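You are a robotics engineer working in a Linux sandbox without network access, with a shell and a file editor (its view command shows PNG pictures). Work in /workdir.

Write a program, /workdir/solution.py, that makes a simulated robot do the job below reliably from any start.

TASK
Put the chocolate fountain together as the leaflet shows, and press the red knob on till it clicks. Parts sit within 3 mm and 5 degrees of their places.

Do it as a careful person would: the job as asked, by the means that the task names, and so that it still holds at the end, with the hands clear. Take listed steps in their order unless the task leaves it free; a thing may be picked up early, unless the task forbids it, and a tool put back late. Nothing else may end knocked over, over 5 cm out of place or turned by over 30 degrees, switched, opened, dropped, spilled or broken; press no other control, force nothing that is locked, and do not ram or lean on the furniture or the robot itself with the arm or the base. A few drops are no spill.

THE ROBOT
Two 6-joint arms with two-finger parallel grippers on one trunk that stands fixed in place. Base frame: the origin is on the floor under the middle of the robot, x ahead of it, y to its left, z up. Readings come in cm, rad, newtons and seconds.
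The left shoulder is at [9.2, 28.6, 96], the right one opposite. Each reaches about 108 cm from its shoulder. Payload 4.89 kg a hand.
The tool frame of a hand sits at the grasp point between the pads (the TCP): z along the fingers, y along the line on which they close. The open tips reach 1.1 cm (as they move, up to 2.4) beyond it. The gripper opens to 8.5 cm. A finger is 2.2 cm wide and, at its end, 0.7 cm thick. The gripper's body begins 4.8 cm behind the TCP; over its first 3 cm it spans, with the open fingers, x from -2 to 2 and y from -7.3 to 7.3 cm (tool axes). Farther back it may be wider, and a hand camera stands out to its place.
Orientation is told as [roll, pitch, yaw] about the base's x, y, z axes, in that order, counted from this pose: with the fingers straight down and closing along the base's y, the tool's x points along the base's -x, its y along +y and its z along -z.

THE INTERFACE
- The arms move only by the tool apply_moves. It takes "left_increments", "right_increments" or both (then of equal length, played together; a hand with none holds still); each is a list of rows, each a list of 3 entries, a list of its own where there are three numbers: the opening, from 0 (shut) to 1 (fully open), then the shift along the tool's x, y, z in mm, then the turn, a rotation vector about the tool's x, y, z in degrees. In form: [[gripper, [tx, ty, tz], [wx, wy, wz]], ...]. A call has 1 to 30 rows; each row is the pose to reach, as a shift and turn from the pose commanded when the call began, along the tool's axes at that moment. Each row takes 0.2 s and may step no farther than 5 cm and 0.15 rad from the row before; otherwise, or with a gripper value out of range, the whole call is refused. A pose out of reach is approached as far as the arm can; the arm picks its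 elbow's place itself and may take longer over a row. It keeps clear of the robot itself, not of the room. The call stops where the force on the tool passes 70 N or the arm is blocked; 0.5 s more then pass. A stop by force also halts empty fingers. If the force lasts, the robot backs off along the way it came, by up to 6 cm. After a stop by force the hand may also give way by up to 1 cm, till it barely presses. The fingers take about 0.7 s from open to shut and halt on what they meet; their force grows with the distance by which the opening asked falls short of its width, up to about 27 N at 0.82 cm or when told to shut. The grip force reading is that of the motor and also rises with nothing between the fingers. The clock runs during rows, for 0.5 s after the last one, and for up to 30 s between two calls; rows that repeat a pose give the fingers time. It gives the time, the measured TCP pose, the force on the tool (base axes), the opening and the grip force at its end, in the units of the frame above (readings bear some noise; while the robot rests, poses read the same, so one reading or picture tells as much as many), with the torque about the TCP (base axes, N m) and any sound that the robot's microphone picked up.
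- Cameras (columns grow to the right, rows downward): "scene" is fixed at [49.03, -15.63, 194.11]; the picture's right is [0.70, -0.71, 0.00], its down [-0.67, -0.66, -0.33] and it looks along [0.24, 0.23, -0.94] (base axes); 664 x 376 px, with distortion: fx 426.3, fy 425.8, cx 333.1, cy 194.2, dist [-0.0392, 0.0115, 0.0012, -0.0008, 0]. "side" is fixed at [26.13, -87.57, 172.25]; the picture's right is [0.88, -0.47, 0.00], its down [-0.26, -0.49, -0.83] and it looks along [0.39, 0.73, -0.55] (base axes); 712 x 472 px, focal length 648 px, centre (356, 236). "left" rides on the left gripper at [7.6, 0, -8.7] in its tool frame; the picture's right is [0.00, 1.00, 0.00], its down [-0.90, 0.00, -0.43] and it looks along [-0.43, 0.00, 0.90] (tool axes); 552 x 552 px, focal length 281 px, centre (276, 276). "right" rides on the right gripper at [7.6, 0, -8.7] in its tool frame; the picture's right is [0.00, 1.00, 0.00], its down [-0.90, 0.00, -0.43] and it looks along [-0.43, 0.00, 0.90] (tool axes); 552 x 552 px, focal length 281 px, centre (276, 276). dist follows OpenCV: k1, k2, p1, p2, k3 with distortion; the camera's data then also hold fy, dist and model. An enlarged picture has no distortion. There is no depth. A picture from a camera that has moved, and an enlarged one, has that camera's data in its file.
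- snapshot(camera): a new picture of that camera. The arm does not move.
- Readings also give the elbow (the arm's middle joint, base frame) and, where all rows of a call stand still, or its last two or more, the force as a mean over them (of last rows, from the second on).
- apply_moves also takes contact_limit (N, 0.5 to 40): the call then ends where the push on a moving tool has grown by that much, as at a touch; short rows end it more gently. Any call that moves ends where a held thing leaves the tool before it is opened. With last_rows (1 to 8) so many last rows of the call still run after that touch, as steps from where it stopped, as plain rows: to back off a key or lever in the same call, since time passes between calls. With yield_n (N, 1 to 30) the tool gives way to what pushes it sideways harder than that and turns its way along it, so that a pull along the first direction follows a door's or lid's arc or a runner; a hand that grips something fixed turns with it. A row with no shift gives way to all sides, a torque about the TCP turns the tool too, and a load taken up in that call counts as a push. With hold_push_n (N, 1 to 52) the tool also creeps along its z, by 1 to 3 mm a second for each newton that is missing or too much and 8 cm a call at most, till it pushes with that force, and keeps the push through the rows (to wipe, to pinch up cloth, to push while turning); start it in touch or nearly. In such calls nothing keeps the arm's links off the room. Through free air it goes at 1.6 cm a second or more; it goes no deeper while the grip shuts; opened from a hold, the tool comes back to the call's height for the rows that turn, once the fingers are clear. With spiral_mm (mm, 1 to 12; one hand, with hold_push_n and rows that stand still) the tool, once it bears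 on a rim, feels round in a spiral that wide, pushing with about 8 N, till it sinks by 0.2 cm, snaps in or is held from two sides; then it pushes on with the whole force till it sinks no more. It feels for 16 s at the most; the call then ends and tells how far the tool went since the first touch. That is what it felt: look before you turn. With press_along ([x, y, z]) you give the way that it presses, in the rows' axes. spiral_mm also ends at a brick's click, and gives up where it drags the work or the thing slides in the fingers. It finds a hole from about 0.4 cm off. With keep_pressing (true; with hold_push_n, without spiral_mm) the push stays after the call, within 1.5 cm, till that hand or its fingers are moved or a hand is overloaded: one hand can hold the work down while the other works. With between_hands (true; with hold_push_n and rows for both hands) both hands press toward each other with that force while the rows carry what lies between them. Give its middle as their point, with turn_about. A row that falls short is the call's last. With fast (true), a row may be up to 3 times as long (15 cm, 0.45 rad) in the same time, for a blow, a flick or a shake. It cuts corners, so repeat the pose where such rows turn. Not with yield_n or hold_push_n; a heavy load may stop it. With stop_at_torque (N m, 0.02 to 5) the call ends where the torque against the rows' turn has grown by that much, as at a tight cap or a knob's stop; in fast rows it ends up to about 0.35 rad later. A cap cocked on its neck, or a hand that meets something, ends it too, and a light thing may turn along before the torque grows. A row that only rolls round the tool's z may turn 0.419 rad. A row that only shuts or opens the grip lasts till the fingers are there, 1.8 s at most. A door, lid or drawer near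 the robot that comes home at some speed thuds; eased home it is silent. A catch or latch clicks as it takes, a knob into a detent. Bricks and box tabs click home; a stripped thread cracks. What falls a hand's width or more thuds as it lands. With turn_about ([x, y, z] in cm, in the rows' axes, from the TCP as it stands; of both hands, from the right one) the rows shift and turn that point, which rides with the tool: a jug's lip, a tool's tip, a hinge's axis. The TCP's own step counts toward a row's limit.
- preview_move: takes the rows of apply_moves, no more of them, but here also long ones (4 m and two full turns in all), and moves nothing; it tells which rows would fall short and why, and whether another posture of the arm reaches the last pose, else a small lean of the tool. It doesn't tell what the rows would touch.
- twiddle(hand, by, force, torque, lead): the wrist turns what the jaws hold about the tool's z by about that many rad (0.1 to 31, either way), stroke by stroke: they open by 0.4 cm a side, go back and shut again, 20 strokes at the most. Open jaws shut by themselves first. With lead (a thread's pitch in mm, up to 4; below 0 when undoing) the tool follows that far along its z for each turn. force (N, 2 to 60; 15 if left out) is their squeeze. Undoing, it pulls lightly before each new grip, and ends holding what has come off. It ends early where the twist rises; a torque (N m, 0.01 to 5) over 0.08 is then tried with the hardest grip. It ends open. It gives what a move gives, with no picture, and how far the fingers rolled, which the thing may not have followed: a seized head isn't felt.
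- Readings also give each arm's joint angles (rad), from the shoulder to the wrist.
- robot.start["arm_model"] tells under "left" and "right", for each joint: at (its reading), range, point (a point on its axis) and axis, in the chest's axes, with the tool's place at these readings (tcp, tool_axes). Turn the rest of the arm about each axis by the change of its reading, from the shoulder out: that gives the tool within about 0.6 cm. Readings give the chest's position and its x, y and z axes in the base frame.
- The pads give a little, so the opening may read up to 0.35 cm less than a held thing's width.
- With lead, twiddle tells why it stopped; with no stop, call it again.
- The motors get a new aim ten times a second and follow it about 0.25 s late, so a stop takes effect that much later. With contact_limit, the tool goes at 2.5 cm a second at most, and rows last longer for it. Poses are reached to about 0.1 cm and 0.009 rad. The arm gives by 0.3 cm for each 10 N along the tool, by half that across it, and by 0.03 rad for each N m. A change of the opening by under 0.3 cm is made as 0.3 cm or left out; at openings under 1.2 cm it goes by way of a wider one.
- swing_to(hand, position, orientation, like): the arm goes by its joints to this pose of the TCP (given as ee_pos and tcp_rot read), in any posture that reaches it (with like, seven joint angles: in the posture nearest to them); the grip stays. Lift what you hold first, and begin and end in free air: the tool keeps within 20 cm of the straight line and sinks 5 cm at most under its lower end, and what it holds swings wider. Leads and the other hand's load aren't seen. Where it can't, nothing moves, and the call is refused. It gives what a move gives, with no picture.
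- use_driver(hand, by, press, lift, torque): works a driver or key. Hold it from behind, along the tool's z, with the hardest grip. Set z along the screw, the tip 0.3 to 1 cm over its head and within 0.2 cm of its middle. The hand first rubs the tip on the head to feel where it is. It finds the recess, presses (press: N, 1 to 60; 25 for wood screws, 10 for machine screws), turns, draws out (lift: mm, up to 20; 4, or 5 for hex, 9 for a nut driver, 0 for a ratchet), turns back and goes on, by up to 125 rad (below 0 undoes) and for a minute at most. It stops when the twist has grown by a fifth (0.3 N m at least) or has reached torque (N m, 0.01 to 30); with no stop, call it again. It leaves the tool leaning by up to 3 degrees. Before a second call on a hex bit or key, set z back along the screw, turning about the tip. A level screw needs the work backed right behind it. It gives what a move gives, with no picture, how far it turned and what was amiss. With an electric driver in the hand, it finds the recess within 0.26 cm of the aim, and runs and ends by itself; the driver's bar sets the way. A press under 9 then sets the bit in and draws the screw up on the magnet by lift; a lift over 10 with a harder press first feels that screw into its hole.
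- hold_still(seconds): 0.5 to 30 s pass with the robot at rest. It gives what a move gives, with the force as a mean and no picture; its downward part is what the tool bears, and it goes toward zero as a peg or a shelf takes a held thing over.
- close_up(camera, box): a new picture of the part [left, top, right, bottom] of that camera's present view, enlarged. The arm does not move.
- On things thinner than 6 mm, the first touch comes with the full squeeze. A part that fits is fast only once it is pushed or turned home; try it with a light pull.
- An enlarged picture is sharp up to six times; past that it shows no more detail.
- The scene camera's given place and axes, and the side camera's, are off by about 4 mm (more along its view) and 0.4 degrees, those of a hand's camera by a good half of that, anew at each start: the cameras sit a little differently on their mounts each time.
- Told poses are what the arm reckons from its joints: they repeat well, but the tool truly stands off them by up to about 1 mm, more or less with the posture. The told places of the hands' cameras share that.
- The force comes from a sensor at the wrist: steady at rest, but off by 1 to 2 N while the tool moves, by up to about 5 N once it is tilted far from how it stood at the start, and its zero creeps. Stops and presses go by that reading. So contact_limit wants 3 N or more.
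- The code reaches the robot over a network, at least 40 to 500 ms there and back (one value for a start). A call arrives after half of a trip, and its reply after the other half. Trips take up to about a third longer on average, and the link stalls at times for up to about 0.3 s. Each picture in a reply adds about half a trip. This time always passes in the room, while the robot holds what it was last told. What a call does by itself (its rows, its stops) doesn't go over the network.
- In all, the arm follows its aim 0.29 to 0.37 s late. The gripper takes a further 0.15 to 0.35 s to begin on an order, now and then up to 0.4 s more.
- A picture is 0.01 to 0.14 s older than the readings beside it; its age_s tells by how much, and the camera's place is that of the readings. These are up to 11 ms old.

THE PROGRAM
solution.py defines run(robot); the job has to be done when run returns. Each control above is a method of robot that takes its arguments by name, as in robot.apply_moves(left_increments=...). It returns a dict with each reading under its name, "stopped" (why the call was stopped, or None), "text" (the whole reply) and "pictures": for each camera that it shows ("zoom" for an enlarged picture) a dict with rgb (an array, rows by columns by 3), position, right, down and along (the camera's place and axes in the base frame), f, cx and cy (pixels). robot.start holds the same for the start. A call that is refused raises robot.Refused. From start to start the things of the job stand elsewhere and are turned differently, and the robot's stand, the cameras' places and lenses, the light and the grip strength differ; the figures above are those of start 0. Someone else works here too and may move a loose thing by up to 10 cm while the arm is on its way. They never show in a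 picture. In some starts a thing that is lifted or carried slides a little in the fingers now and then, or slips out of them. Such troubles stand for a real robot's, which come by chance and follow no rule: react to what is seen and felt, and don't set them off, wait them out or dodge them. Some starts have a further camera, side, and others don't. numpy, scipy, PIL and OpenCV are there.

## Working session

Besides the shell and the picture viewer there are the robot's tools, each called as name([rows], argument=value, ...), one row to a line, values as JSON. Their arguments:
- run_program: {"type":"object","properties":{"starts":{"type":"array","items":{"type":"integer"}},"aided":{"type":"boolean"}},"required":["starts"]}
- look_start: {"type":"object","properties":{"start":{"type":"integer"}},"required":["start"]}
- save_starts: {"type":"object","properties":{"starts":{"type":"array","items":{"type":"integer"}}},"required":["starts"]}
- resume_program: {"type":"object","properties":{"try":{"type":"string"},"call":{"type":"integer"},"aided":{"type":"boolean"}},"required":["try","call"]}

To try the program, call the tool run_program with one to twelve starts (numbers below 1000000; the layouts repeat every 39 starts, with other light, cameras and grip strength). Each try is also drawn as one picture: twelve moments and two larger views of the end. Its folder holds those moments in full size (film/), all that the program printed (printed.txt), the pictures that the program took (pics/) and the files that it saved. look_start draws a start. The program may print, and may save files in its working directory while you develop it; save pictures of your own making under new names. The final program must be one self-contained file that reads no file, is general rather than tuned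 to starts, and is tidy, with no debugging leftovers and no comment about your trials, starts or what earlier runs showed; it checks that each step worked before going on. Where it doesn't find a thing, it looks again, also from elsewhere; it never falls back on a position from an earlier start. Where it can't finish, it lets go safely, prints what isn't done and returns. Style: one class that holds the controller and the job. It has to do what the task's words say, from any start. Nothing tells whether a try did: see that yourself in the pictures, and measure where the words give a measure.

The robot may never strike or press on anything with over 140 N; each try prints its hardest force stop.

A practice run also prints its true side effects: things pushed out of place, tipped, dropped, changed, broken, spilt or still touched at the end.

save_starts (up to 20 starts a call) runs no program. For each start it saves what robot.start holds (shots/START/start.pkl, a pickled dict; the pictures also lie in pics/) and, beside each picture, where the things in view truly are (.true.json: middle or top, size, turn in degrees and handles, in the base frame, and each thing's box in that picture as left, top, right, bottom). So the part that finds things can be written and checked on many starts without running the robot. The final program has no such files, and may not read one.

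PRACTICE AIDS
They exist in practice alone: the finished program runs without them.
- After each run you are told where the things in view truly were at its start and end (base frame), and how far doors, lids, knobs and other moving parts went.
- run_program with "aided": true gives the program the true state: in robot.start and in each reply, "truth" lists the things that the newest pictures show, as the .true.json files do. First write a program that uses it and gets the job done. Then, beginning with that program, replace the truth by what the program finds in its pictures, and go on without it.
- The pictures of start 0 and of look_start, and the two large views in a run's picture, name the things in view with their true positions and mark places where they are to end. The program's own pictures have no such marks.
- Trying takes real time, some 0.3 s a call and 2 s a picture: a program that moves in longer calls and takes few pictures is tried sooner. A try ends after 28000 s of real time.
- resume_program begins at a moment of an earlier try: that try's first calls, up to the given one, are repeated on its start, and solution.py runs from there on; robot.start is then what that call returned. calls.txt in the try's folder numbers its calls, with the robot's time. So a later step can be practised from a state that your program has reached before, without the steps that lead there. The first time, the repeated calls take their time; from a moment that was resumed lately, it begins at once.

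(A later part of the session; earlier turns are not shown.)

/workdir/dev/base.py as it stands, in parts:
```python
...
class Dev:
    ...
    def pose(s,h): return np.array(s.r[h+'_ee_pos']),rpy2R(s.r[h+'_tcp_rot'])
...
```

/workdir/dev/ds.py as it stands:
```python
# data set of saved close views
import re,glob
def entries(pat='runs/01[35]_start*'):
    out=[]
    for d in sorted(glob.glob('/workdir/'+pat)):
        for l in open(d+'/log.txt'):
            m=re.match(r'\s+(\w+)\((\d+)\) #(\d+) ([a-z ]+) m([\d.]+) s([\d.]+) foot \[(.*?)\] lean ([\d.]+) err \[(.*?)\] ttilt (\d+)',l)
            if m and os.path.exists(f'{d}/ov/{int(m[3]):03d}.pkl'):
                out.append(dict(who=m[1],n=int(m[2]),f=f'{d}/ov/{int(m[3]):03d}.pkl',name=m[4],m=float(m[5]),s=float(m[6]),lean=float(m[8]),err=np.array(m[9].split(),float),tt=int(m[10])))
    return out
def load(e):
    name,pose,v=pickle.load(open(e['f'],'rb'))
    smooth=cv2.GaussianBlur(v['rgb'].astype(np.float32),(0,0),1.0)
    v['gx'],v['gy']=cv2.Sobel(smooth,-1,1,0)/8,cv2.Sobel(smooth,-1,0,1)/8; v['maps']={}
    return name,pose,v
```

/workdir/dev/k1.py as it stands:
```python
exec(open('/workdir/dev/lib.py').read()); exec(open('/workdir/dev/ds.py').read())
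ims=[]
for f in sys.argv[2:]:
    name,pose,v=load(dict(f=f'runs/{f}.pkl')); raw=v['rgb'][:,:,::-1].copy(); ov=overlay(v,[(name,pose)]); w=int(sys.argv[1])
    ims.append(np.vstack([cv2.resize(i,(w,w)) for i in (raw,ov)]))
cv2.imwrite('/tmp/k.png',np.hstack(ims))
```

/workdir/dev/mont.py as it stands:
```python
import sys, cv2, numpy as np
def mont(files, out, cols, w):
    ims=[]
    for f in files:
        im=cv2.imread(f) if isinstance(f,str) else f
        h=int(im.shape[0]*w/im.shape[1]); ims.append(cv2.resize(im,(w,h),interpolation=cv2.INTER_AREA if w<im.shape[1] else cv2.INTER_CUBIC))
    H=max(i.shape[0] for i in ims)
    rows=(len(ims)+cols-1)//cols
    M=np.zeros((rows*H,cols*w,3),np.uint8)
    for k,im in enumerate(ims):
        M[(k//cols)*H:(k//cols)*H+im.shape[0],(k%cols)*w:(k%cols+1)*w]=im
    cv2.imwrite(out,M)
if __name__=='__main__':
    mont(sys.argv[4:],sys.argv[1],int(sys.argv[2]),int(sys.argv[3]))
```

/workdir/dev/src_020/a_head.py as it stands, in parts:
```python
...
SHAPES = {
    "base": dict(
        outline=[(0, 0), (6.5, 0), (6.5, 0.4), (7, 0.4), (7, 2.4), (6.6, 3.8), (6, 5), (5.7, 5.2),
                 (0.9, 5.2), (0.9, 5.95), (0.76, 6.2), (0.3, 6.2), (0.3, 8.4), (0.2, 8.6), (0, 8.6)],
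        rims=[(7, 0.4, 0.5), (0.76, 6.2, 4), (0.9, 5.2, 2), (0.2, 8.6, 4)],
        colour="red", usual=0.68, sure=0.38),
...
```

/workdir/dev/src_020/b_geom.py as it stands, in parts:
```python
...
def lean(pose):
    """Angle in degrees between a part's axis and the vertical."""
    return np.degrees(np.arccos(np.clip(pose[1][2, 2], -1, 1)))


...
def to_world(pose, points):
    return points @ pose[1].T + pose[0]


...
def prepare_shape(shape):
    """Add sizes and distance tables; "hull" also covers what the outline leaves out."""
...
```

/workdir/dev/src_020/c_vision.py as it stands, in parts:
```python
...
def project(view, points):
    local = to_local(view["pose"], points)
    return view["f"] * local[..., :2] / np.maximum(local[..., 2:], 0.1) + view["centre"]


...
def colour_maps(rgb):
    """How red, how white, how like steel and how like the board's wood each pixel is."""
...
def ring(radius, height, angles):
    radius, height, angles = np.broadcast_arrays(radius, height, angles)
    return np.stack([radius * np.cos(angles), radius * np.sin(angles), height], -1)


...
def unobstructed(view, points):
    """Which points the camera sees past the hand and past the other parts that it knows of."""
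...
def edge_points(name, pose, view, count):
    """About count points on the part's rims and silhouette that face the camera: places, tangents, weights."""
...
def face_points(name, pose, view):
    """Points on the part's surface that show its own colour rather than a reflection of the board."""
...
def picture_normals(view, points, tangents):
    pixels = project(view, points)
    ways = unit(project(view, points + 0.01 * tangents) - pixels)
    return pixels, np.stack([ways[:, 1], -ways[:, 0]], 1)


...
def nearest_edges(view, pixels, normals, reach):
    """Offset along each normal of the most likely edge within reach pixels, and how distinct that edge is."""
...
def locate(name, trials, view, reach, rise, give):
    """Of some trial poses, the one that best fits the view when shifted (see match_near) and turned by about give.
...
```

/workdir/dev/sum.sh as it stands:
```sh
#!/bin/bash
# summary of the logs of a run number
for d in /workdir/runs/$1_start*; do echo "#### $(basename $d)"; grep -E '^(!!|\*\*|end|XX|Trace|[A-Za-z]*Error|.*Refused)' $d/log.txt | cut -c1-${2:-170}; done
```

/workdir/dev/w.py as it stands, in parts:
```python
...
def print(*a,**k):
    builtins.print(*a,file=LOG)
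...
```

```bash
cd /workdir; dev/sum.sh 021 190
```

```text
#### 021_start11
XX tower 14
XX let go at 13.1 [74.22 12.78 95.91] axis [78.06  0.21 96.97]
** [66] truth moved tower [74.3, 12.8, 101.2] 0 -> [74.3, 12.9, 97.9] 0
!! [67] Setback in follow: the tower slipped out of the fingers 
XX small tier 6
XX let go at 4.0 [ 74.07   0.08 115.64] axis [ 78.07   0.08 105.54]
** [166] truth moved small tier [66.0, 0.1, 117.3] 0 -> [56.2, 0.1, 90.2] 128
!! [167] Setback in follow: the small tier slipped out of the fingers 
!! [267] Setback in approach: the small tier isn't to be seen 
!! [292] Setback in approach: there is no way to grip the small tier 
!! [365] Setback in approach: the small tier isn't to be seen 
!! [430] Setback in approach: the small tier isn't to be seen 
end 6 False 432 t 1672.2 cpu 1101 MB 337
#### 021_start16
XX auger 12
XX let go at 8.0 [ 75.54   6.12 102.46] axis [75.54 -1.88 97.56]
** [45] truth moved auger [75.5, 10.1, 110.3] 1 -> [75.6, 9.8, 99.2] 1
!! [46] Setback in follow: the auger slipped out of the fingers 
XX large tier 7
XX let go at 4.9 [ 75.79  -6.79 115.72] axis [75.5  -1.88 99.69]
** [118] truth moved large tier [81.2, -23.5, 117.1] 0 -> [72.1, -24.0, 93.4] 168
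** [118] truth moved small tier [85.5, -18.0, 92.9] 0 -> [86.3, -18.6, 92.9] 0
!! [119] Setback in follow: the large tier slipped out of the fingers 
** [133] truth moved large tier [72.3, -23.9, 93.2] 172 -> [72.3, -23.8, 94.0] 169
!! [135] Setback in follow: the large tier slipped out of the fingers 
** [149] truth moved large tier [71.8, -24.9, 92.9] 180 -> [72.0, -25.1, 93.6] 172
XX model shifted crown cup (3, 7)
!! [233] Setback in check_fountain: the fountain isn't where it was 
end 9 True 286 t 744.8 cpu 210 MB 337
#### 021_start3
XX model shifted auger (-5, 6)
!! [44] Setback in check_fountain: the fountain isn't where it was 
XX crown cup 9
XX let go at 8.6 [ 59.74  -6.27 114.5 ] axis [ 63.     1.7  109.22]
** [176] truth moved crown cup [53.8, -19.8, 113.4] 23 -> [55.0, -11.5, 92.6] 180
!! [177] Setback in follow: the crown cup slipped out of the fingers 
!! [192] Setback in examine: the crown cup isn't where it was 
!! [203] Setback in approach: there is no way to grip the crown cup 
!! [244] Setback in examine: the crown cup isn't where it was 
!! [284] Setback in examine: the crown cup isn't where it was 
end 7 False 286 t 1134.0 cpu 596 MB 286
#### 021_start4
XX small tier flip
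** [158] truth moved small tier [73.5, -21.8, 99.4] 122 -> [74.6, -25.2, 93.0] 177
!! [160] Setback in follow: the small tier slipped out of the fingers 
** [171] truth moved small tier [74.7, -25.3, 92.9] 180 -> [73.9, -16.0, 92.9] 180
!! [172] Setback in examine: the small tier isn't where it was 
XX crown cup flip
** [225] truth moved crown cup [61.4, -36.8, 98.9] 114 -> [65.7, -34.2, 92.6] 0
!! [227] Setback in follow: the crown cup slipped out of the fingers 
end 9 True 282 t 769.4 cpu 143 MB 277
#### 021_start5
** [19] truth moved basin [81.0, 35.0, 92.8] 0 -> [79.4, 28.3, 92.8] 0
!! [19] Setback in close_on: the hand met something at the basin 
XX model shifted basin (4, -7)
!! [38] Setback in check_fountain: the fountain isn't where it was 
XX medium tier flip
** [154] truth moved medium tier [74.2, -10.0, 99.6] 127 -> [74.1, -10.1, 93.9] 150
** [155] truth moved medium tier [74.1, -10.1, 93.9] 150 -> [73.1, -10.5, 92.9] 180
!! [156] Setback in follow: the medium tier slipped out of the fingers 
** [172] truth moved medium tier [73.1, -10.5, 92.9] 180 -> [73.1, -10.6, 93.4] 173
XX knob 6
XX let go at 5.7 [ 73.86  14.72 114.2 ] axis [ 71.74   9.47 112.58]
** [251] truth moved knob [68.7, 28.9, 110.3] 0 -> [73.5, 16.0, 100.2] 21
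!! [252] Setback in follow: the knob slipped out of the fingers 
end 9 True 338 t 1004.4 cpu 403 MB 317
#### 021_start8
XX basin 9
XX let go at 8.9 [ 71.86  15.85 110.97] axis [69.17  7.35 96.61]
** [25] truth moved basin [73.0, 26.3, 112.4] 0 -> [72.2, 18.2, 95.3] 28
!! [26] Setback in follow: the basin slipped out of the fingers 
!! [91] Setback in approach: the basin isn't to be seen 
!! [154] Setback in approach: the basin isn't to be seen 
!! [216] Setback in approach: the basin isn't to be seen 
!! [279] Setback in approach: the basin isn't to be seen 
end 1 False 281 t 1305.2 cpu 1609 MB 332
```

```bash
cd /workdir && sed -n '/XX crown cup/,$p' runs/021_start3/log.txt | cut -c1-170 | head -70; echo ------; sed -n '/XX basin/,$p' runs/021_start8/log.txt | cut -c1-170 | head -50
```

```text
XX crown cup 9
XX let go at 8.6 [ 59.74  -6.27 114.5 ] axis [ 63.     1.7  109.22]
** [176] truth moved crown cup [53.8, -19.8, 113.4] 23 -> [55.0, -11.5, 92.6] 180
   [176] right n6 d178.5 pos [ 61.1   -3.7  117.52] F [-4.2 -0.7 -1.1] gap 7.64  ['heard: thud']
!! [177] Setback in follow: the crown cup slipped out of the fingers 
Setback with the crown cup: the crown cup slipped out of the fingers
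== [177] t527 recover
  any_way(44) #54 crown cup m0.69 s1.00 foot [ 55.11 -11.74  93.39] lean 173.9 err [ 0.19 -0.35 -0.4 ] ttilt 180
  any_way(34) #55 crown cup m0.27 s1.00 foot [47.29 16.22 91.72] lean 65.4 err [-8.59 27.08 -0.38] ttilt 180
  any_way(44) #56 crown cup m0.65 s1.00 foot [ 55.53 -12.48  91.15] lean 35.1 err [ 0.2  -0.37 -0.47] ttilt 180
  any_way(44) #57 crown cup m0.67 s1.00 foot [78.94 22.57 93.83] lean 67.2 err [25.05 34.07  1.7 ] ttilt 180
  any_way(44) #58 crown cup m0.67 s1.00 foot [ 79.18 -26.56  93.4 ] lean 67.1 err [ 25.28 -15.06   1.27] ttilt 180
  any_way(44) #59 crown cup m0.66 s1.00 foot [ 79.56 -33.55  92.48] lean 67.2 err [ 25.66 -22.05   0.34] ttilt 180
  survey [66.89  1.27 91.4 ] bas [0.3 0.1 0.1] kno [-0.   0.1  0. ] cro [ 0.1 -0.1  0.3] L174
== [190] t539 take crown cup
  ways 75 [(9.2, 'left', (30, -1, -6), 0.6), (9.1, 'left', (45, 1, -6), 0.6)]
  examine(1) #60 crown cup m0.58 s1.00 foot [ 55.02 -11.51  93.86] lean 172.9 err [0.14 0.08 0.07] ttilt 180
  any_way(44) #61 crown cup m0.58 s1.00 foot [ 55.02 -11.51  93.86] lean 172.9 err [0.14 0.08 0.07] ttilt 180
!! [192] Setback in examine: the crown cup isn't where it was 
Setback with the crown cup: the crown cup isn't where it was
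== [192] t608 recover
  any_way(44) #62 crown cup m0.62 s1.00 foot [ 55.58 -12.49  91.01] lean 34.4 err [ 0.22 -0.42 -0.6 ] ttilt 180
  any_way(34) #63 crown cup m0.33 s1.00 foot [45.3  15.38 91.99] lean 69.8 err [-9.98 25.79 -0.19] ttilt 180
  any_way(44) #64 crown cup m0.66 s1.00 foot [ 55.54 -12.48  91.15] lean 35.1 err [ 0.2  -0.38 -0.47] ttilt 180
  any_way(44) #65 crown cup m0.68 s1.00 foot [78.98 24.76 93.76] lean 67.2 err [25.09 36.26  1.62] ttilt 180
  any_way(44) #66 crown cup m0.68 s1.00 foot [ 78.99 -26.75  93.83] lean 67.2 err [ 25.1  -15.25   1.69] ttilt 180
  any_way(44) #67 crown cup m0.65 s1.00 foot [ 79.26 -30.71  93.18] lean 67.2 err [ 25.36 -19.21   1.04] ttilt 180
  survey [66.89  1.27 91.4 ] bas [0.3 0.1 0.1] kno [-0.   0.1  0. ] cro [25.2 36.3  1.3] L67
== [203] t621 take crown cup
  ways 0 []
!! [203] Setback in approach: there is no way to grip the crown cup 
Setback with the crown cup: there is no way to grip the crown cup
== [203] t621 recover
  any_way(44) #68 crown cup m0.63 s1.00 foot [ 55.58 -12.52  90.96] lean 35.0 err [ 0.23 -0.43 -0.66] ttilt 180
  any_way(34) #69 crown cup m0.31 s1.00 foot [45.14 15.36 91.82] lean 71.0 err [-10.17  25.77  -0.38] ttilt 180
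  any_way(44) #70 crown cup m0.64 s1.00 foot [ 55.59 -12.55  90.85] lean 34.5 err [ 0.25 -0.46 -0.76] ttilt 180
  any_way(44) #71 crown cup m0.67 s1.00 foot [78.99 24.77 93.71] lean 67.2 err [25.1  36.27  1.58] ttilt 180
  any_way(44) #72 crown cup m0.66 s1.00 foot [ 79.64 -27.16  92.3 ] lean 67.2 err [ 25.74 -15.66   0.16] ttilt 180
  any_way(44) #73 crown cup m0.66 s1.00 foot [78.97 36.02 93.74] lean 67.1 err [25.07 47.52  1.6 ] ttilt 180
  any_way(34) #74 crown cup m0.22 s1.00 foot [46.71 14.23 92.25] lean 71.6 err [-9.43 25.73  0.03] ttilt 180
  any_way(44) #75 crown cup m0.21 s1.00 foot [48.76 38.27 91.49] lean 66.8 err [-7.34 49.81 -0.63] ttilt 180
  any_way(34) #76 crown cup m0.22 s1.00 foot [46.7  14.31 92.36] lean 71.4 err [-9.44 25.84  0.14] ttilt 180
  any_way(44) #77 crown cup m0.30 s0.26 foot [81.11 15.55 91.66] lean 67.5 err [25.84 25.97 -0.48] ttilt 180
  any_way(34) #78 crown cup m0.27 s1.00 foot [44.71 41.9  92.67] lean 69.0 err [-9.17 53.45  0.5 ] ttilt 180
  any_way(34) #79 crown cup m0.22 s1.00 foot [48.58 20.14 92.03] lean 68.1 err [-7.53 31.65 -0.12] ttilt 180
  any_way(44) #80 crown cup m0.42 s1.00 foot [83.53 -3.91 90.88] lean 25.3 err [29.04  7.61 -0.63] ttilt 180
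  any_way(44) #81 crown cup m0.21 s1.00 foot [48.67 11.7  91.95] lean 66.4 err [-6.69 24.24 -0.17] ttilt 180
  any_way(44) #82 crown cup m0.34 s1.00 foot [ 54.23 -10.63  90.39] lean 14.4 err [-0.54  0.69 -1.05] ttilt 180
  any_way(44) #83 crown cup m0.42 s1.00 foot [83.3  -3.84 91.12] lean 25.4 err [28.82  7.68 -0.4 ] ttilt 180
  any_way(14) #84 crown cup m0.17 s0.79 foot [70.15 36.2  93.5 ] lean 69.1 err [16.27 47.74  1.33] ttilt 180
  any_way(44) #85 crown cup m0.46 s1.00 foot [ 55.82 -10.04  90.89] lean 47.1 err [ 0.44  0.67 -0.89] ttilt 180
  any_way(44) #86 crown cup m0.25 s1.00 foot [ 69.18 -38.82  93.26] lean 66.1 err [ 15.07 -27.97   1.15] ttilt 180
  any_way(44) #87 crown cup m0.47 s1.00 foot [ 55.16 -11.23  93.51] lean 174.5 err [ 0.24  0.36 -0.29] ttilt 180
  any_way(44) #88 crown cup m0.27 s1.00 foot [ 80.64 -36.07  93.98] lean 66.9 err [ 26.74 -24.59   1.85] ttilt 180
  any_way(14) #89 crown cup m0.20 s0.59 foot [72.23 -7.52 94.02] lean 62.5 err [18.29  4.01  1.98] ttilt 180
  any_way(44) #90 crown cup m0.80 s1.00 foot [ 55.05 -11.49  93.58] lean 173.8 err [ 0.17 -0.   -0.22] ttilt 180
  any_way(34) #91 crown cup m0.26 s1.00 foot [42.99  3.78 91.55] lean 71.8 err [-10.87  15.2   -0.68] ttilt 180
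  any_way(44) #92 crown cup m0.80 s1.00 foot [ 55.05 -11.49  93.58] lean 173.8 err [ 0.17 -0.   -0.21] ttilt 180
  any_way(34) #93 crown cup m0.31 s1.00 foot [43.86  9.94 92.09] lean 68.3 err [-10.02  21.43  -0.06] ttilt 180
  survey [66.89  1.27 91.4 ] bas [0.3 0.1 0.1] kno [-0.   0.1  0. ] cro [0.  0.  0.3] L174
== [242] t888 take crown cup
  ways 80 [(10.9, 'right', (75, -1, -6), 0.6), (10.8, 'right', (60, -2, -6), 0.6)]
  examine(1) #94 crown cup m0.51 s1.00 foot [ 55.1  -11.45  93.61] lean 172.0 err [ 0.19  0.19 -0.18] ttilt 180
  any_way(44) #95 crown cup m0.51 s1.00 foot [ 55.1  -11.45  93.61] lean 172.0 err [ 0.19  0.19 -0.18] ttilt 180
!! [244] Setback in examine: the crown cup isn't where it was 
Setback with the crown cup: the crown cup isn't where it was
== [244] t920 recover
  any_way(44) #96 crown cup m0.64 s1.00 foot [ 55.56 -12.53  90.96] lean 35.0 err [ 0.23 -0.43 -0.66] ttilt 180
  any_way(34) #97 crown cup m0.27 s1.00 foot [47.28 16.25 92.1 ] lean 63.9 err [-8.59 27.11  0.03] ttilt 180
  any_way(44) #98 crown cup m0.63 s1.00 foot [ 55.61 -12.59  90.71] lean 34.7 err [ 0.27 -0.5  -0.9 ] ttilt 180
------
XX basin 9
XX let go at 8.9 [ 71.86  15.85 110.97] axis [69.17  7.35 96.61]
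** [25] truth moved basin [73.0, 26.3, 112.4] 0 -> [72.2, 18.2, 95.3] 28
!! [26] Setback in follow: the basin slipped out of the fingers 
Setback with the basin: the basin slipped out of the fingers
== [26] t82 recover
  any_way(4) #8 basin m0.36 s0.84 foot [73.04 17.55 91.23] lean 2.6 err [ 0.85 -0.59 -2.65] ttilt 28
  any_way(4) #9 basin m0.20 s1.00 foot [ 79.85 -25.99  91.95] lean 0.9 err [  7.64 -44.17  -1.93] ttilt 28
  any_way(4) #10 basin m0.36 s0.85 foot [73.05 17.54 91.18] lean 5.1 err [ 0.91 -0.54 -2.7 ] ttilt 28
  any_way(4) #11 basin m0.24 s0.96 foot [ 78.23 -22.19  92.82] lean 15.1 err [  6.3  -40.65  -1.11] ttilt 28
  any_way(4) #12 basin m0.28 s0.82 foot [ 81.83 -27.51  94.42] lean 177.4 err [  9.59 -45.66  -2.3 ] ttilt 28
  any_way(24) #13 basin m0.23 s1.00 foot [ 60.83 -27.45  94.55] lean 178.1 err [-11.35 -45.61  -2.17] ttilt 28
  any_way(153) #14 auger m0.60 s1.00 foot [81.72 16.51 91.9 ] lean 0.5 err [-0.21 -0.02  0.5 ] ttilt 0
  any_way(153) #15 auger m0.31 s0.85 foot [70.3  26.24 92.9 ] lean 89.8 err [-10.39   2.05  -6.27] ttilt 0
  any_way(297) #16 auger m0.33 s0.82 foot [90.2   7.54 91.23] lean 84.0 err [  7.67 -16.69  -7.15] ttilt 0
  any_way(297) #17 auger m0.35 s1.00 foot [ 57.75  34.89 107.59] lean 177.9 err [-24.13  18.66   0.6 ] ttilt 0
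  any_way(153) #18 auger m0.27 s1.00 foot [ 67.39  18.22 107.4 ] lean 179.9 err [-14.61   1.7    0.4 ] ttilt 0
  any_way(297) #19 auger m0.31 s1.00 foot [ 90.66 -18.94  91.54] lean 91.2 err [  8.73 -43.24  -7.83] ttilt 0
  any_way(4) #20 basin m0.27 s0.72 foot [73.54 17.6  94.08] lean 178.2 err [ 1.3  -0.61 -2.64] ttilt 28
  any_way(24) #21 basin m0.24 s0.78 foot [84.44 50.43 92.63] lean 179.8 err [12.24 32.24 -4.09] ttilt 28
  any_way(4) #22 basin m0.37 s0.72 foot [73.5  17.66 94.02] lean 177.2 err [ 1.25 -0.58 -2.7 ] ttilt 28
  any_way(24) #23 basin m0.21 s0.77 foot [88.01 46.73 92.29] lean 28.1 err [16.35 28.92 -1.76] ttilt 28
  any_way(4) #24 basin m0.43 s0.72 foot [73.7  17.6  93.75] lean 177.3 err [ 1.46 -0.65 -2.96] ttilt 28
  any_way(4) #25 basin m0.35 s0.75 foot [74.93 18.74 94.11] lean 179.2 err [ 2.74  0.53 -2.61] ttilt 28
  any_way(4) #26 basin m0.31 s0.82 foot [72.42 18.83 93.74] lean 176.2 err [ 0.3   0.58 -2.98] ttilt 28
  any_way(4) #27 basin m0.18 s0.53 foot [68.85  8.64 91.08] lean 3.7 err [-3.26 -9.58 -2.81] ttilt 28
  any_way(4) #28 basin m0.28 s0.81 foot [72.29 18.45 94.53] lean 179.3 err [ 0.09  0.23 -2.19] ttilt 28
  any_way(4) #29 basin m0.25 s0.41 foot [70.77  8.07 93.99] lean 175.2 err [ -1.54 -10.17  -2.73] ttilt 28
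  any_way(4) #30 basin m0.21 s0.77 foot [75.51 18.27 94.58] lean 179.4 err [ 3.3   0.06 -2.14] ttilt 28
  any_way(24) #31 basin m0.32 s0.29 foot [82.11 -3.45 92.23] lean 28.5 err [ 10.58 -21.6   -1.83] ttilt 28
  any_way(24) #32 basin m0.25 s0.99 foot [ 59.2  -27.45  91.32] lean 1.0 err [-12.98 -45.66  -2.56] ttilt 28
  any_way(4) #33 basin m0.19 s0.85 foot [ 77.85 -28.9   91.05] lean 0.9 err [  5.62 -47.1   -2.83] ttilt 28
  any_way(24) #34 basin m0.23 s0.98 foot [ 60.39 -12.42  92.53] lean 27.8 err [-11.63 -29.99  -1.51] ttilt 28
  any_way(4) #35 basin m0.22 s0.91 foot [ 77.54 -28.81  92.26] lean 13.9 err [  5.57 -46.76  -1.66] ttilt 28
  any_way(4) #36 basin m0.20 s0.94 foot [ 74.57 -28.2   92.28] lean 14.1 err [  2.48 -46.73  -1.64] ttilt 28
  any_way(4) #37 basin m0.23 s0.98 foot [ 77.66 -24.03  94.35] lean 179.5 err [  5.45 -42.24  -2.37] ttilt 28
  any_way(4) #38 basin m0.19 s0.69 foot [ 75.07 -26.79  90.85] lean 1.3 err [  2.84 -45.01  -3.03] ttilt 28
  any_way(4) #39 basin m0.24 s0.63 foot [ 78.88 -26.43  91.29] lean 0.7 err [  6.69 -44.63  -2.59] ttilt 28
  any_way(4) #40 basin m0.28 s0.74 foot [ 75.57 -27.48  92.89] lean 12.2 err [  3.63 -45.52  -1.02] ttilt 28
  any_way(4) #41 basin m0.33 s0.70 foot [ 80.13 -27.36  94.82] lean 179.1 err [  7.95 -45.56  -1.9 ] ttilt 28
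  any_way(4) #42 basin m0.19 s0.79 foot [ 73.44 -26.42  93.82] lean 29.6 err [  1.94 -44.58  -0.24] ttilt 28
  any_way(24) #43 basin m0.20 s0.83 foot [87.59 -4.56 92.63] lean 29.4 err [ 16.08 -22.77  -1.43] ttilt 28
  survey [72.41  2.85 91.4 ] bas [-0.  -0.4  0. ] tow [ 0.  -0.1  0. ] lar [0.  0.1 0. ] med [0. 0. 0.] sma [0. 0. 0.] cro [0.  0.1 0. ] kno [-0.  -0.1  0. ] aug [ 0. -0.
  check_seated(1) #44 basin m0.10 s0.94 foot [68.83  7.53 96.9 ] lean 0.2 err [ -3.37 -10.67   3.02] ttilt 28
  check_perched(36) #45 basin m0.49 s0.62 foot [ 71.94  12.35 107.36] lean 121.6 err [-1.21 -5.1  11.31] ttilt 28
  check_seated(1) #46 basin m0.12 s0.90 foot [69.13  7.37 96.64] lean 0.4 err [ -3.07 -10.84   2.76] ttilt 28
  check_perched(36) #47 basin m0.47 s0.62 foot [ 66.94  13.33 105.21] lean 60.5 err [-4.26 -4.14 10.61] ttilt 28
  check_seated(1) #48 basin m0.08 s0.95 foot [68.66  7.69 96.77] lean 0.2 err [ -3.54 -10.52   2.89] ttilt 28
  check_perched(36) #49 basin m0.52 s0.75 foot [ 74.53   6.98 104.92] lean 59.7 err [  3.32 -11.94  10.33] ttilt 28
  check_seated(1) #50 basin m0.07 s0.94 foot [69.64  7.01 96.92] lean 0.1 err [ -2.57 -11.19   3.04] ttilt 28
```

```bash
cd /workdir && python3 dev/k1.py 300 021_start3/ov/054 021_start3/ov/057 021_start3/ov/060 021_start3/ov/090 021_start3/ov/094 && cp /tmp/k.png /tmp/k_a.png && python3 dev/k1.py 300 021_start8/ov/008 021_start8/ov/020 021_start8/ov/026 021_start8/ov/029 && python3 -c "
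import cv2,numpy as np
a=cv2.imread('/tmp/k_a.png');b=cv2.imread('/tmp/k.png');b=np.pad(b,((0,0),(0,300),(0,0)));cv2.imwrite('/tmp/k.png',np.vstack([a,b[:300]]))"
```

```text
(no output)
```

View /tmp/k.png

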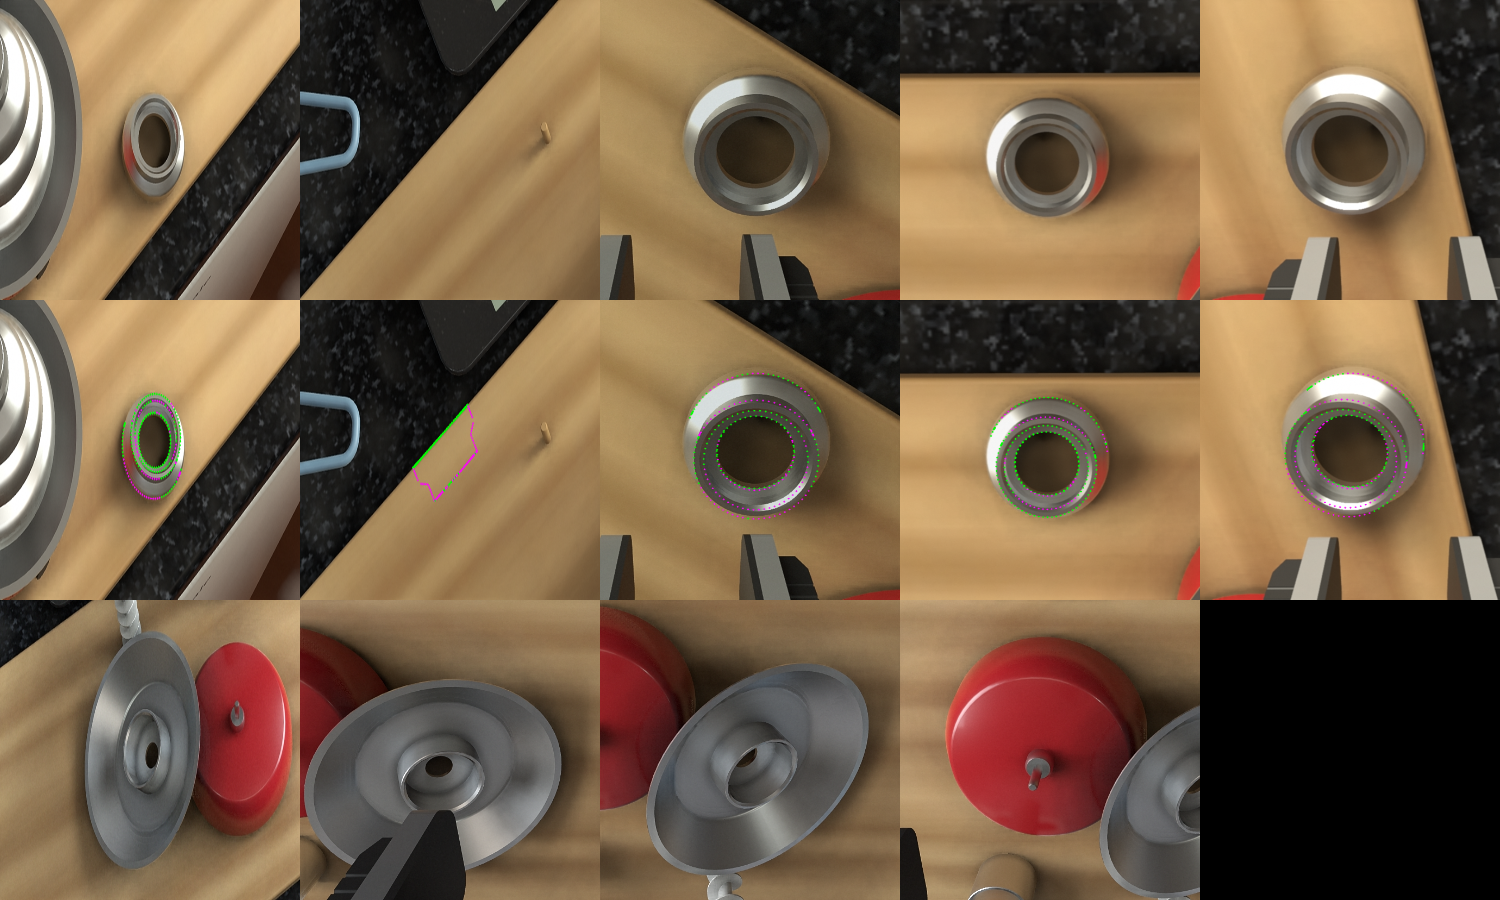

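```bash
cd /workdir && cat dev/rims.py dev/ds.py; ls runs/021_start3/ov | tail -5; grep -n "crown cup" runs/021_start3/log.txt | grep "lean 17" | cut -c1-140
```

```text
exec(open('/workdir/dev/lib.py').read()); exec(open('/workdir/dev/ds.py').read())
E=[e for e in entries() if np.linalg.norm(e['err'][:2])<.8 and abs(e['lean']-e['tt'])<1.5 and e['n'] not in (50,152) and e['m']>.5]
import collections
print(collections.Counter(e['name'] for e in E))
# edge evidence over the (r,z) plane: for each part, mean distinct gradient of circles near the outline
ims=[]
for name in sys.argv[1:]:
    sh=SHAPES[name]; step=.02 if sh['radius']<2 else .04
    rs=np.arange(.1,sh['radius']+.3,step); zs=np.arange(-.3,sh['height']+.3,step)
    R,Z=np.meshgrid(rs,zs); near=np.abs(table_distance(sh['solid'],ring(R,Z,0)))<.25
    acc=np.zeros(R.shape); cnt=np.zeros(R.shape)
    es=[e for e in E if e['name']==name][:40]
    ang=np.arange(40)*np.pi/20
    for e in es:
        _,pose,v=load(e)
        P=ring(R[near][:,None],Z[near][:,None],ang); T=np.broadcast_to(ring(1,0,ang+np.pi/2),P.shape)
        W=to_world(pose,P.reshape(-1,3)); uv,N=picture_normals(v,W,T.reshape(-1,3)@pose[1].T)
        # visibility on nearest surface point, coarse
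        C=np.array(sh['outline']+sh['outline'][:1],float); mk=np.concatenate([[0],np.cumsum(np.linalg.norm(np.diff(C,axis=0),axis=1))]); at=np.arange(0,mk[-1],.15)
        S=np.stack([np.interp(at,mk,C[:,0]),np.interp(at,mk,C[:,1])],1); SP=ring(S[:,:1],S[:,1:],ang).reshape(-1,3)
        vis=(~hidden_by(sh,SP,to_local(pose,v['pose'][0]),True)&unobstructed(v,to_world(pose,SP))).reshape(len(S),-1)
        idx=np.argmin(np.hypot(R[near][:,None]-S[:,0],Z[near][:,None]-S[:,1]),1); ok=vis[idx]
        m=uv.astype(np.float32).reshape(-1,40,2); N=N.reshape(-1,40,2)
        gx,gy=(cv2.remap(v[k],m,None,cv2.INTER_LINEAR) for k in('gx','gy'))
        a=np.linalg.norm(gx*N[...,:1]+gy*N[...,1:],axis=-1); b=np.linalg.norm(gx*N[...,1:]-gy*N[...,:1],axis=-1)
        c=np.maximum(a-1.5*b-v['grain']/2,0); c=c/(c+6)
        acc[near]+=(c*ok).sum(1); cnt[near]+=ok.sum(1)
    M=acc/(cnt+40); mx=ndimage.maximum_filter(M,7)
    pk=[(round(R[i,j],2),round(Z[i,j],2),round(M[i,j],2)) for i,j in zip(*np.where((M==mx)&(M>.2)))]
    print(name,len(es),[tuple(map(float,p)) for p in pk])
    print('   rims',[(r,z,round(float(M[np.argmin(abs(zs-z)),np.argmin(abs(rs-r))]),2)) for r,z,w in sh['rims']])
# data set of saved close views
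import re,glob
def entries(pat='runs/01[35]_start*'):
    out=[]
    for d in sorted(glob.glob('/workdir/'+pat)):
        for l in open(d+'/log.txt'):
            m=re.match(r'\s+(\w+)\((\d+)\) #(\d+) ([a-z ]+) m([\d.]+) s([\d.]+) foot \[(.*?)\] lean ([\d.]+) err \[(.*?)\] ttilt (\d+)',l)
            if m and os.path.exists(f'{d}/ov/{int(m[3]):03d}.pkl'):
                out.append(dict(who=m[1],n=int(m[2]),f=f'{d}/ov/{int(m[3]):03d}.pkl',name=m[4],m=float(m[5]),s=float(m[6]),lean=float(m[8]),err=np.array(m[9].split(),float),tt=int(m[10])))
    return out
def load(e):
    name,pose,v=pickle.load(open(e['f'],'rb'))
    smooth=cv2.GaussianBlur(v['rgb'].astype(np.float32),(0,0),1.0)
    v['gx'],v['gy']=cv2.Sobel(smooth,-1,1,0)/8,cv2.Sobel(smooth,-1,0,1)/8; v['maps']={}
    return name,pose,v
119.pkl
120.jpg
120.pkl
121.jpg
121.pkl
156:  any_way(44) #54 crown cup m0.69 s1.00 foot [ 55.11 -11.74  93.39] lean 173.9 err [ 0.19 -0.35 -0.4 ] ttilt 180
165:  examine(1) #60 crown cup m0.58 s1.00 foot [ 55.02 -11.51  93.86] lean 172.9 err [0.14 0.08 0.07] ttilt 180
166:  any_way(44) #61 crown cup m0.58 s1.00 foot [ 55.02 -11.51  93.86] lean 172.9 err [0.14 0.08 0.07] ttilt 180
201:  any_way(44) #87 crown cup m0.47 s1.00 foot [ 55.16 -11.23  93.51] lean 174.5 err [ 0.24  0.36 -0.29] ttilt 180
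204:  any_way(44) #90 crown cup m0.80 s1.00 foot [ 55.05 -11.49  93.58] lean 173.8 err [ 0.17 -0.   -0.22] ttilt 180
206:  any_way(44) #92 crown cup m0.80 s1.00 foot [ 55.05 -11.49  93.58] lean 173.8 err [ 0.17 -0.   -0.21] ttilt 180
211:  examine(1) #94 crown cup m0.51 s1.00 foot [ 55.1  -11.45  93.61] lean 172.0 err [ 0.19  0.19 -0.18] ttilt 180
212:  any_way(44) #95 crown cup m0.51 s1.00 foot [ 55.1  -11.45  93.61] lean 172.0 err [ 0.19  0.19 -0.18] ttilt 180
235:  any_way(44) #115 crown cup m0.52 s1.00 foot [ 55.14 -11.32  93.61] lean 174.7 err [ 0.2   0.27 -0.19] ttilt 180
239:  any_way(44) #119 crown cup m0.82 s1.00 foot [ 55.07 -11.46  93.53] lean 173.9 err [ 0.2   0.03 -0.26] ttilt 180
243:  examine(1) #120 crown cup m0.44 s1.00 foot [ 55.14 -11.47  93.68] lean 173.9 err [ 0.26  0.08 -0.11] ttilt 180
244:  any_way(44) #121 crown cup m0.44 s1.00 foot [ 55.14 -11.47  93.68] lean 173.9 err [ 0.26  0.08 -0.11] ttilt 180
```

```bash
cd /workdir && cat > /tmp/cup.py <<'EOF'
exec(open('/workdir/dev/lib.py').read()); exec(open('/workdir/dev/ds.py').read())
V=[load(dict(f=f'runs/021_start3/ov/{n:03d}.pkl'))[2] for n in (60,94,120,90,119,87,115)]
D=np.diag([1.,-1,-1]); ang=np.arange(60)*np.pi/30
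def ev(v,pose,R,Z):
    P=ring(R[:,None],Z[:,None],ang); T=np.broadcast_to(ring(1,0,ang+np.pi/2),P.shape)
    uv,N=picture_normals(v,to_world(pose,P.reshape(-1,3)),T.reshape(-1,3)@pose[1].T)
    m=uv.astype(np.float32).reshape(-1,60,2); N=N.reshape(-1,60,2)
    gx,gy=(cv2.remap(v[k],m,None,cv2.INTER_LINEAR) for k in('gx','gy'))
    a=np.linalg.norm(gx*N[...,:1]+gy*N[...,1:],axis=-1); b=np.linalg.norm(gx*N[...,1:]-gy*N[...,:1],axis=-1)
    c=np.maximum(a-1.5*b-v['grain']/2,0); return (c/(c+6)).mean(1)
rs=np.arange(1.3,2.95,.02); zs=np.arange(-.3,2.6,.04); R,Z=np.meshgrid(rs,zs); acc=0; ims=[]
for v in V:
    best=(0,)
    for dx in np.arange(-.3,.31,.03):
        for dy in np.arange(-.3,.31,.03):
            p=(np.array([55+dx,-11.5+dy,93.8]),D); s=ev(v,p,np.array([1.44,2.2,2.8]),np.array([1.1,0,1.6])).sum()
            if s>best[0]: best=(s,p)
    print(best[0],best[1][0],v['pose'][0]); acc=acc+ev(v,best[1],R.ravel(),Z.ravel()).reshape(R.shape)/len(V)
mx=ndimage.maximum_filter(acc,5); print([(round(float(R[i,j]),2),round(float(Z[i,j]),2),round(float(acc[i,j]),2)) for i,j in zip(*np.where((acc==mx)&(acc>.22)))])
im=cv2.applyColorMap((acc/acc.max()*255).astype(np.uint8),cv2.COLORMAP_JET); im=cv2.resize(im,None,fx=5,fy=10,interpolation=cv2.INTER_NEAREST)
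o=np.array(SHAPES['crown cup']['outline']); cv2.polylines(im,[np.stack([(o[:,0]-1.3)/.02*5+2,(o[:,1]+.3)/.04*10+5],1).astype(np.int32)],True,(255,255,255),1)
raw=cv2.resize(V[1]['rgb'][:,:,::-1][100:430,100:430],(im.shape[0],)*2)
cv2.imwrite('/tmp/k.png',np.hstack([im,raw]))
EOF
python3 /tmp/cup.py
```

```text
1.3537929263562363 [ 55.06 -11.47  93.8 ] [ 48.629 -15.806 111.251]
1.337990936549919 [ 55.15 -11.38  93.8 ] [ 49.664 -18.026 110.702]
1.4113951754429368 [ 55.  -11.5  93.8] [ 46.671 -15.202 110.407]
1.8884409552926646 [ 55.06 -11.47  93.8 ] [ 43.961  -9.982 132.898]
1.8947741123702078 [ 55.06 -11.44  93.8 ] [ 44.046  -9.951 132.845]
1.4607138649556277 [ 55.15 -11.29  93.8 ] [ 44.091 -30.852 133.008]
1.447624994333079 [ 55.06 -11.47  93.8 ] [ 44.068 -30.918 133.017]
[(2.1, -0.22, 0.4), (2.0, 0.02, 0.47), (2.2, 0.02, 0.5), (1.66, 0.14, 0.22), (1.86, 0.26, 0.44), (2.22, 0.26, 0.44), (2.14, 0.5, 0.31), (2.32, 0.54, 0.39), (1.92, 0.58, 0.42), (1.84, 0.78, 0.33), (1.44, 0.82, 0.55), (2.2, 1.02, 0.4), (1.42, 1.1, 0.58), (2.0, 1.34, 0.27), (2.18, 1.34, 0.35), (2.78, 1.58, 0.48), (1.52, 1.62, 0.31), (1.84, 1.86, 0.24), (2.0, 2.06, 0.26), (1.78, 2.1, 0.25), (2.56, 2.3, 0.23), (1.92, 2.34, 0.22), (2.94, 2.34, 0.24)]
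```

View /tmp/k.png

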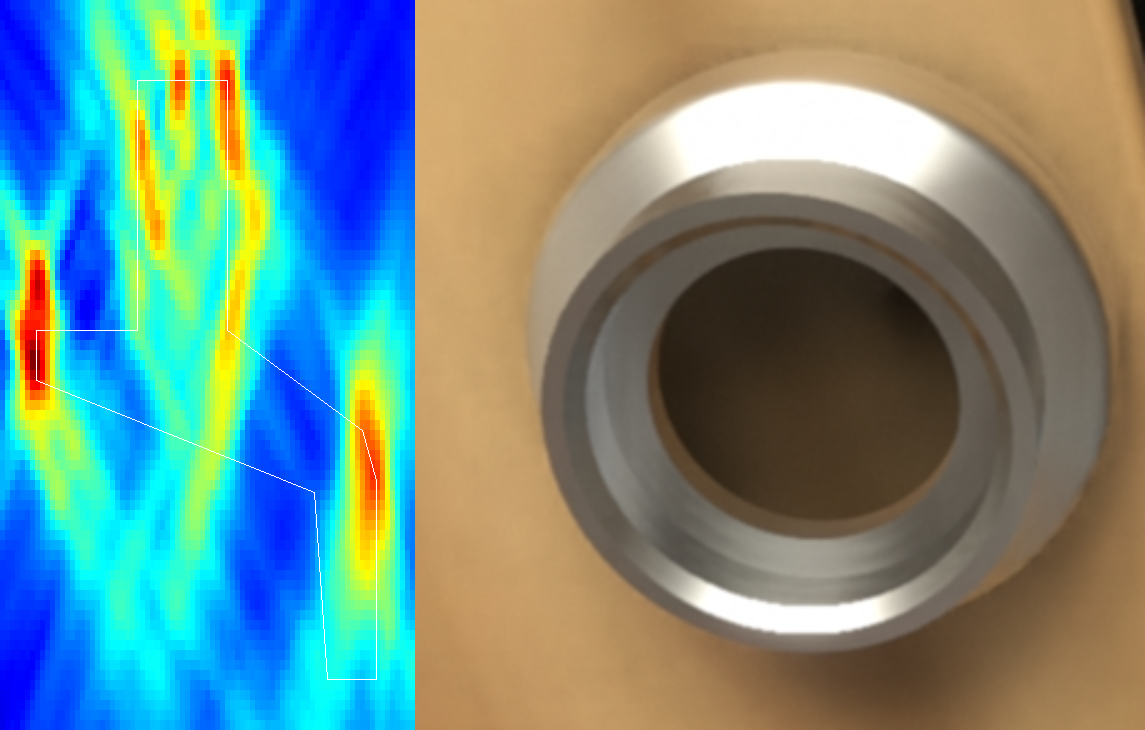

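```bash
cd /workdir && cat > /tmp/cup2.py <<'EOF'
exec(open('/workdir/dev/lib.py').read()); exec(open('/workdir/dev/ds.py').read())
E=[e for e in entries('runs/01[78]_start*') if e['name']=='crown cup' and e['m']>.5]
old=dict(SHAPES['crown cup'])
def variant(extra,w=1):
    s=dict(old,outline=[(2,0),(2.2,0),(2.2,1),(2.74,1.4),(2.8,1.6),(2.8,2.4),(2.6,2.4),(2.55,1.65),(1.44,1.2),(1.44,.8),(1.84,.8),(1.84,.26)],
      rims=[(2.8,2.4,2),(2.6,2.4,2),(1.44,1.2,2),(1.44,.8,w),(2.2,0,1),(2,0,1),(1.84,.26,.5)]+extra); prepare_shape(s); return s
F=[load(dict(f=f'runs/021_start3/ov/{n:03d}.pkl')) for n in (54,56,60,94,120,90,119,87,115)]
U=[(e,load(e)) for e in E]
for tag,s in (('old',old),('new',variant([])),('new.5',variant([],.5)),('new+',variant([(2.79,1.58,.4)]))):
    SHAPES['crown cup']=s; r=[]
    for e,(n,p,v) in U:
        q,m=locate(n,[p],v,.5,.3,.04); r.append((m,np.linalg.norm((q[0]-p[0])[:2]),q[0][2]-p[0][2],abs(lean(q)-e['tt'])))
    r=np.array(r); print(tag,len(r),'m',np.percentile(r[:,0],[0,10,50]),'dxy',np.percentile(r[:,1],[50,90,100]),'dz',r[:,2].mean().round(3),'lean',np.percentile(r[:,3],[50,90,100]))
    o=[]
    for n,p,v in F:
        q,m=locate(n,[(np.array([55.1,-11.4,93.8]),np.diag([1.,-1,-1]))],v,1,.3,.1); o.append('%.2f/%.0f/%.2f'%(m,lean(q),q[0][2]))
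    print('   ',o)
EOF
python3 /tmp/cup2.py
```

```text
old 87 m [0.789 0.85  0.928] dxy [0.001 0.006 0.061] dz 0.002 lean [0.195 0.527 1.012]
    ['0.59/168/93.82', '0.69/169/93.80', '0.59/171/93.85', '0.48/175/93.60', '0.44/174/93.70', '0.79/174/93.59', '0.82/174/93.58', '0.51/175/93.92', '0.52/175/93.76']
new 87 m [0.811 0.839 0.923] dxy [0.003 0.014 0.036] dz -0.001 lean [0.2   0.484 1.453]
    ['0.67/172/93.93', '0.68/173/94.12', '0.56/169/93.87', '0.40/172/93.42', '0.44/174/93.67', '0.72/175/93.55', '0.74/175/93.52', '0.85/180/93.82', '0.83/180/93.80']
new.5 87 m [0.819 0.854 0.94 ] dxy [0.003 0.012 0.035] dz -0.001 lean [0.198 0.485 0.843]
    ['0.70/176/94.06', '0.72/176/94.03', '0.56/169/93.90', '0.49/173/93.58', '0.47/174/93.68', '0.76/175/93.54', '0.77/175/93.53', '0.83/180/93.81', '0.83/180/93.80']
new+ 87 m [0.782 0.838 0.92 ] dxy [0.004 0.017 0.07 ] dz 0.003 lean [0.184 0.442 1.699]
    ['0.79/179/93.92', '0.71/177/94.06', '0.56/168/93.91', '0.41/175/93.19', '0.45/174/93.73', '0.72/175/93.52', '0.72/175/93.50', '0.83/180/93.82', '0.82/180/93.81']
```

```bash
cd /workdir && cat > /tmp/col.py <<'EOF'
exec(open('/workdir/dev/lib.py').read()); exec(open('/workdir/dev/ds.py').read())
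E=[e for e in entries('runs/0[12]*_start*') if e['m']>.42 and e['who'] in('any_way','check_perched') and e['name'] not in('base','knob') and int(e['f'].split('/')[-3][:3])>=17]
import collections; R=collections.defaultdict(list)
for e in E:
    n,p,v=load(e); faces=face_points(n,p,v); faces=faces[unobstructed(v,faces)]
    if len(faces)<3: continue
    col,row=project(v,faces).astype(int).T; c=colour_maps(v['rgb'][row,col])
    true=np.linalg.norm(e['err'])<2.0
    P,T,w=edge_points(n,p,v,420); k=unobstructed(v,P); uv,N=picture_normals(v,P[k],T[k]); o,d=nearest_edges(v,uv,N,2.5); ww=w[k]*np.minimum(2*d,1)*(abs(o)<1.5)
    ev=np.linalg.eigvalsh((N*ww[:,None]).T@N/ww.sum())[0]
    R[n,true,e['who']].append((round(e['m'],2),round(float(c[SHAPES[n]['colour']].mean()),2),round(float(c['wood'].mean()),2),round(float(ev),2)))
for k in sorted(R): print(k,len(R[k]),sorted(R[k],reverse=True)[:7] if not k[1] else sorted(R[k],key=lambda r:r[1])[:7])
EOF
timeout 550 python3 /tmp/col.py
```

```text
Traceback (most recent call last):
  File "/tmp/col.py", line 2, in <module>
    E=[e for e in entries('runs/0[12]*_start*') if e['m']>.42 and e['who'] in('any_way','check_perched') and e['name'] not in('base','knob') and int(e['f'].split('/')[-3][:3])>=17]
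                  ~~~~~~~^^^^^^^^^^^^^^^^^^^^^^
  File "<string>", line 6, in entries
FileNotFoundError: [Errno 2] No such file or directory: '/workdir/runs/010_start0/log.txt'
```

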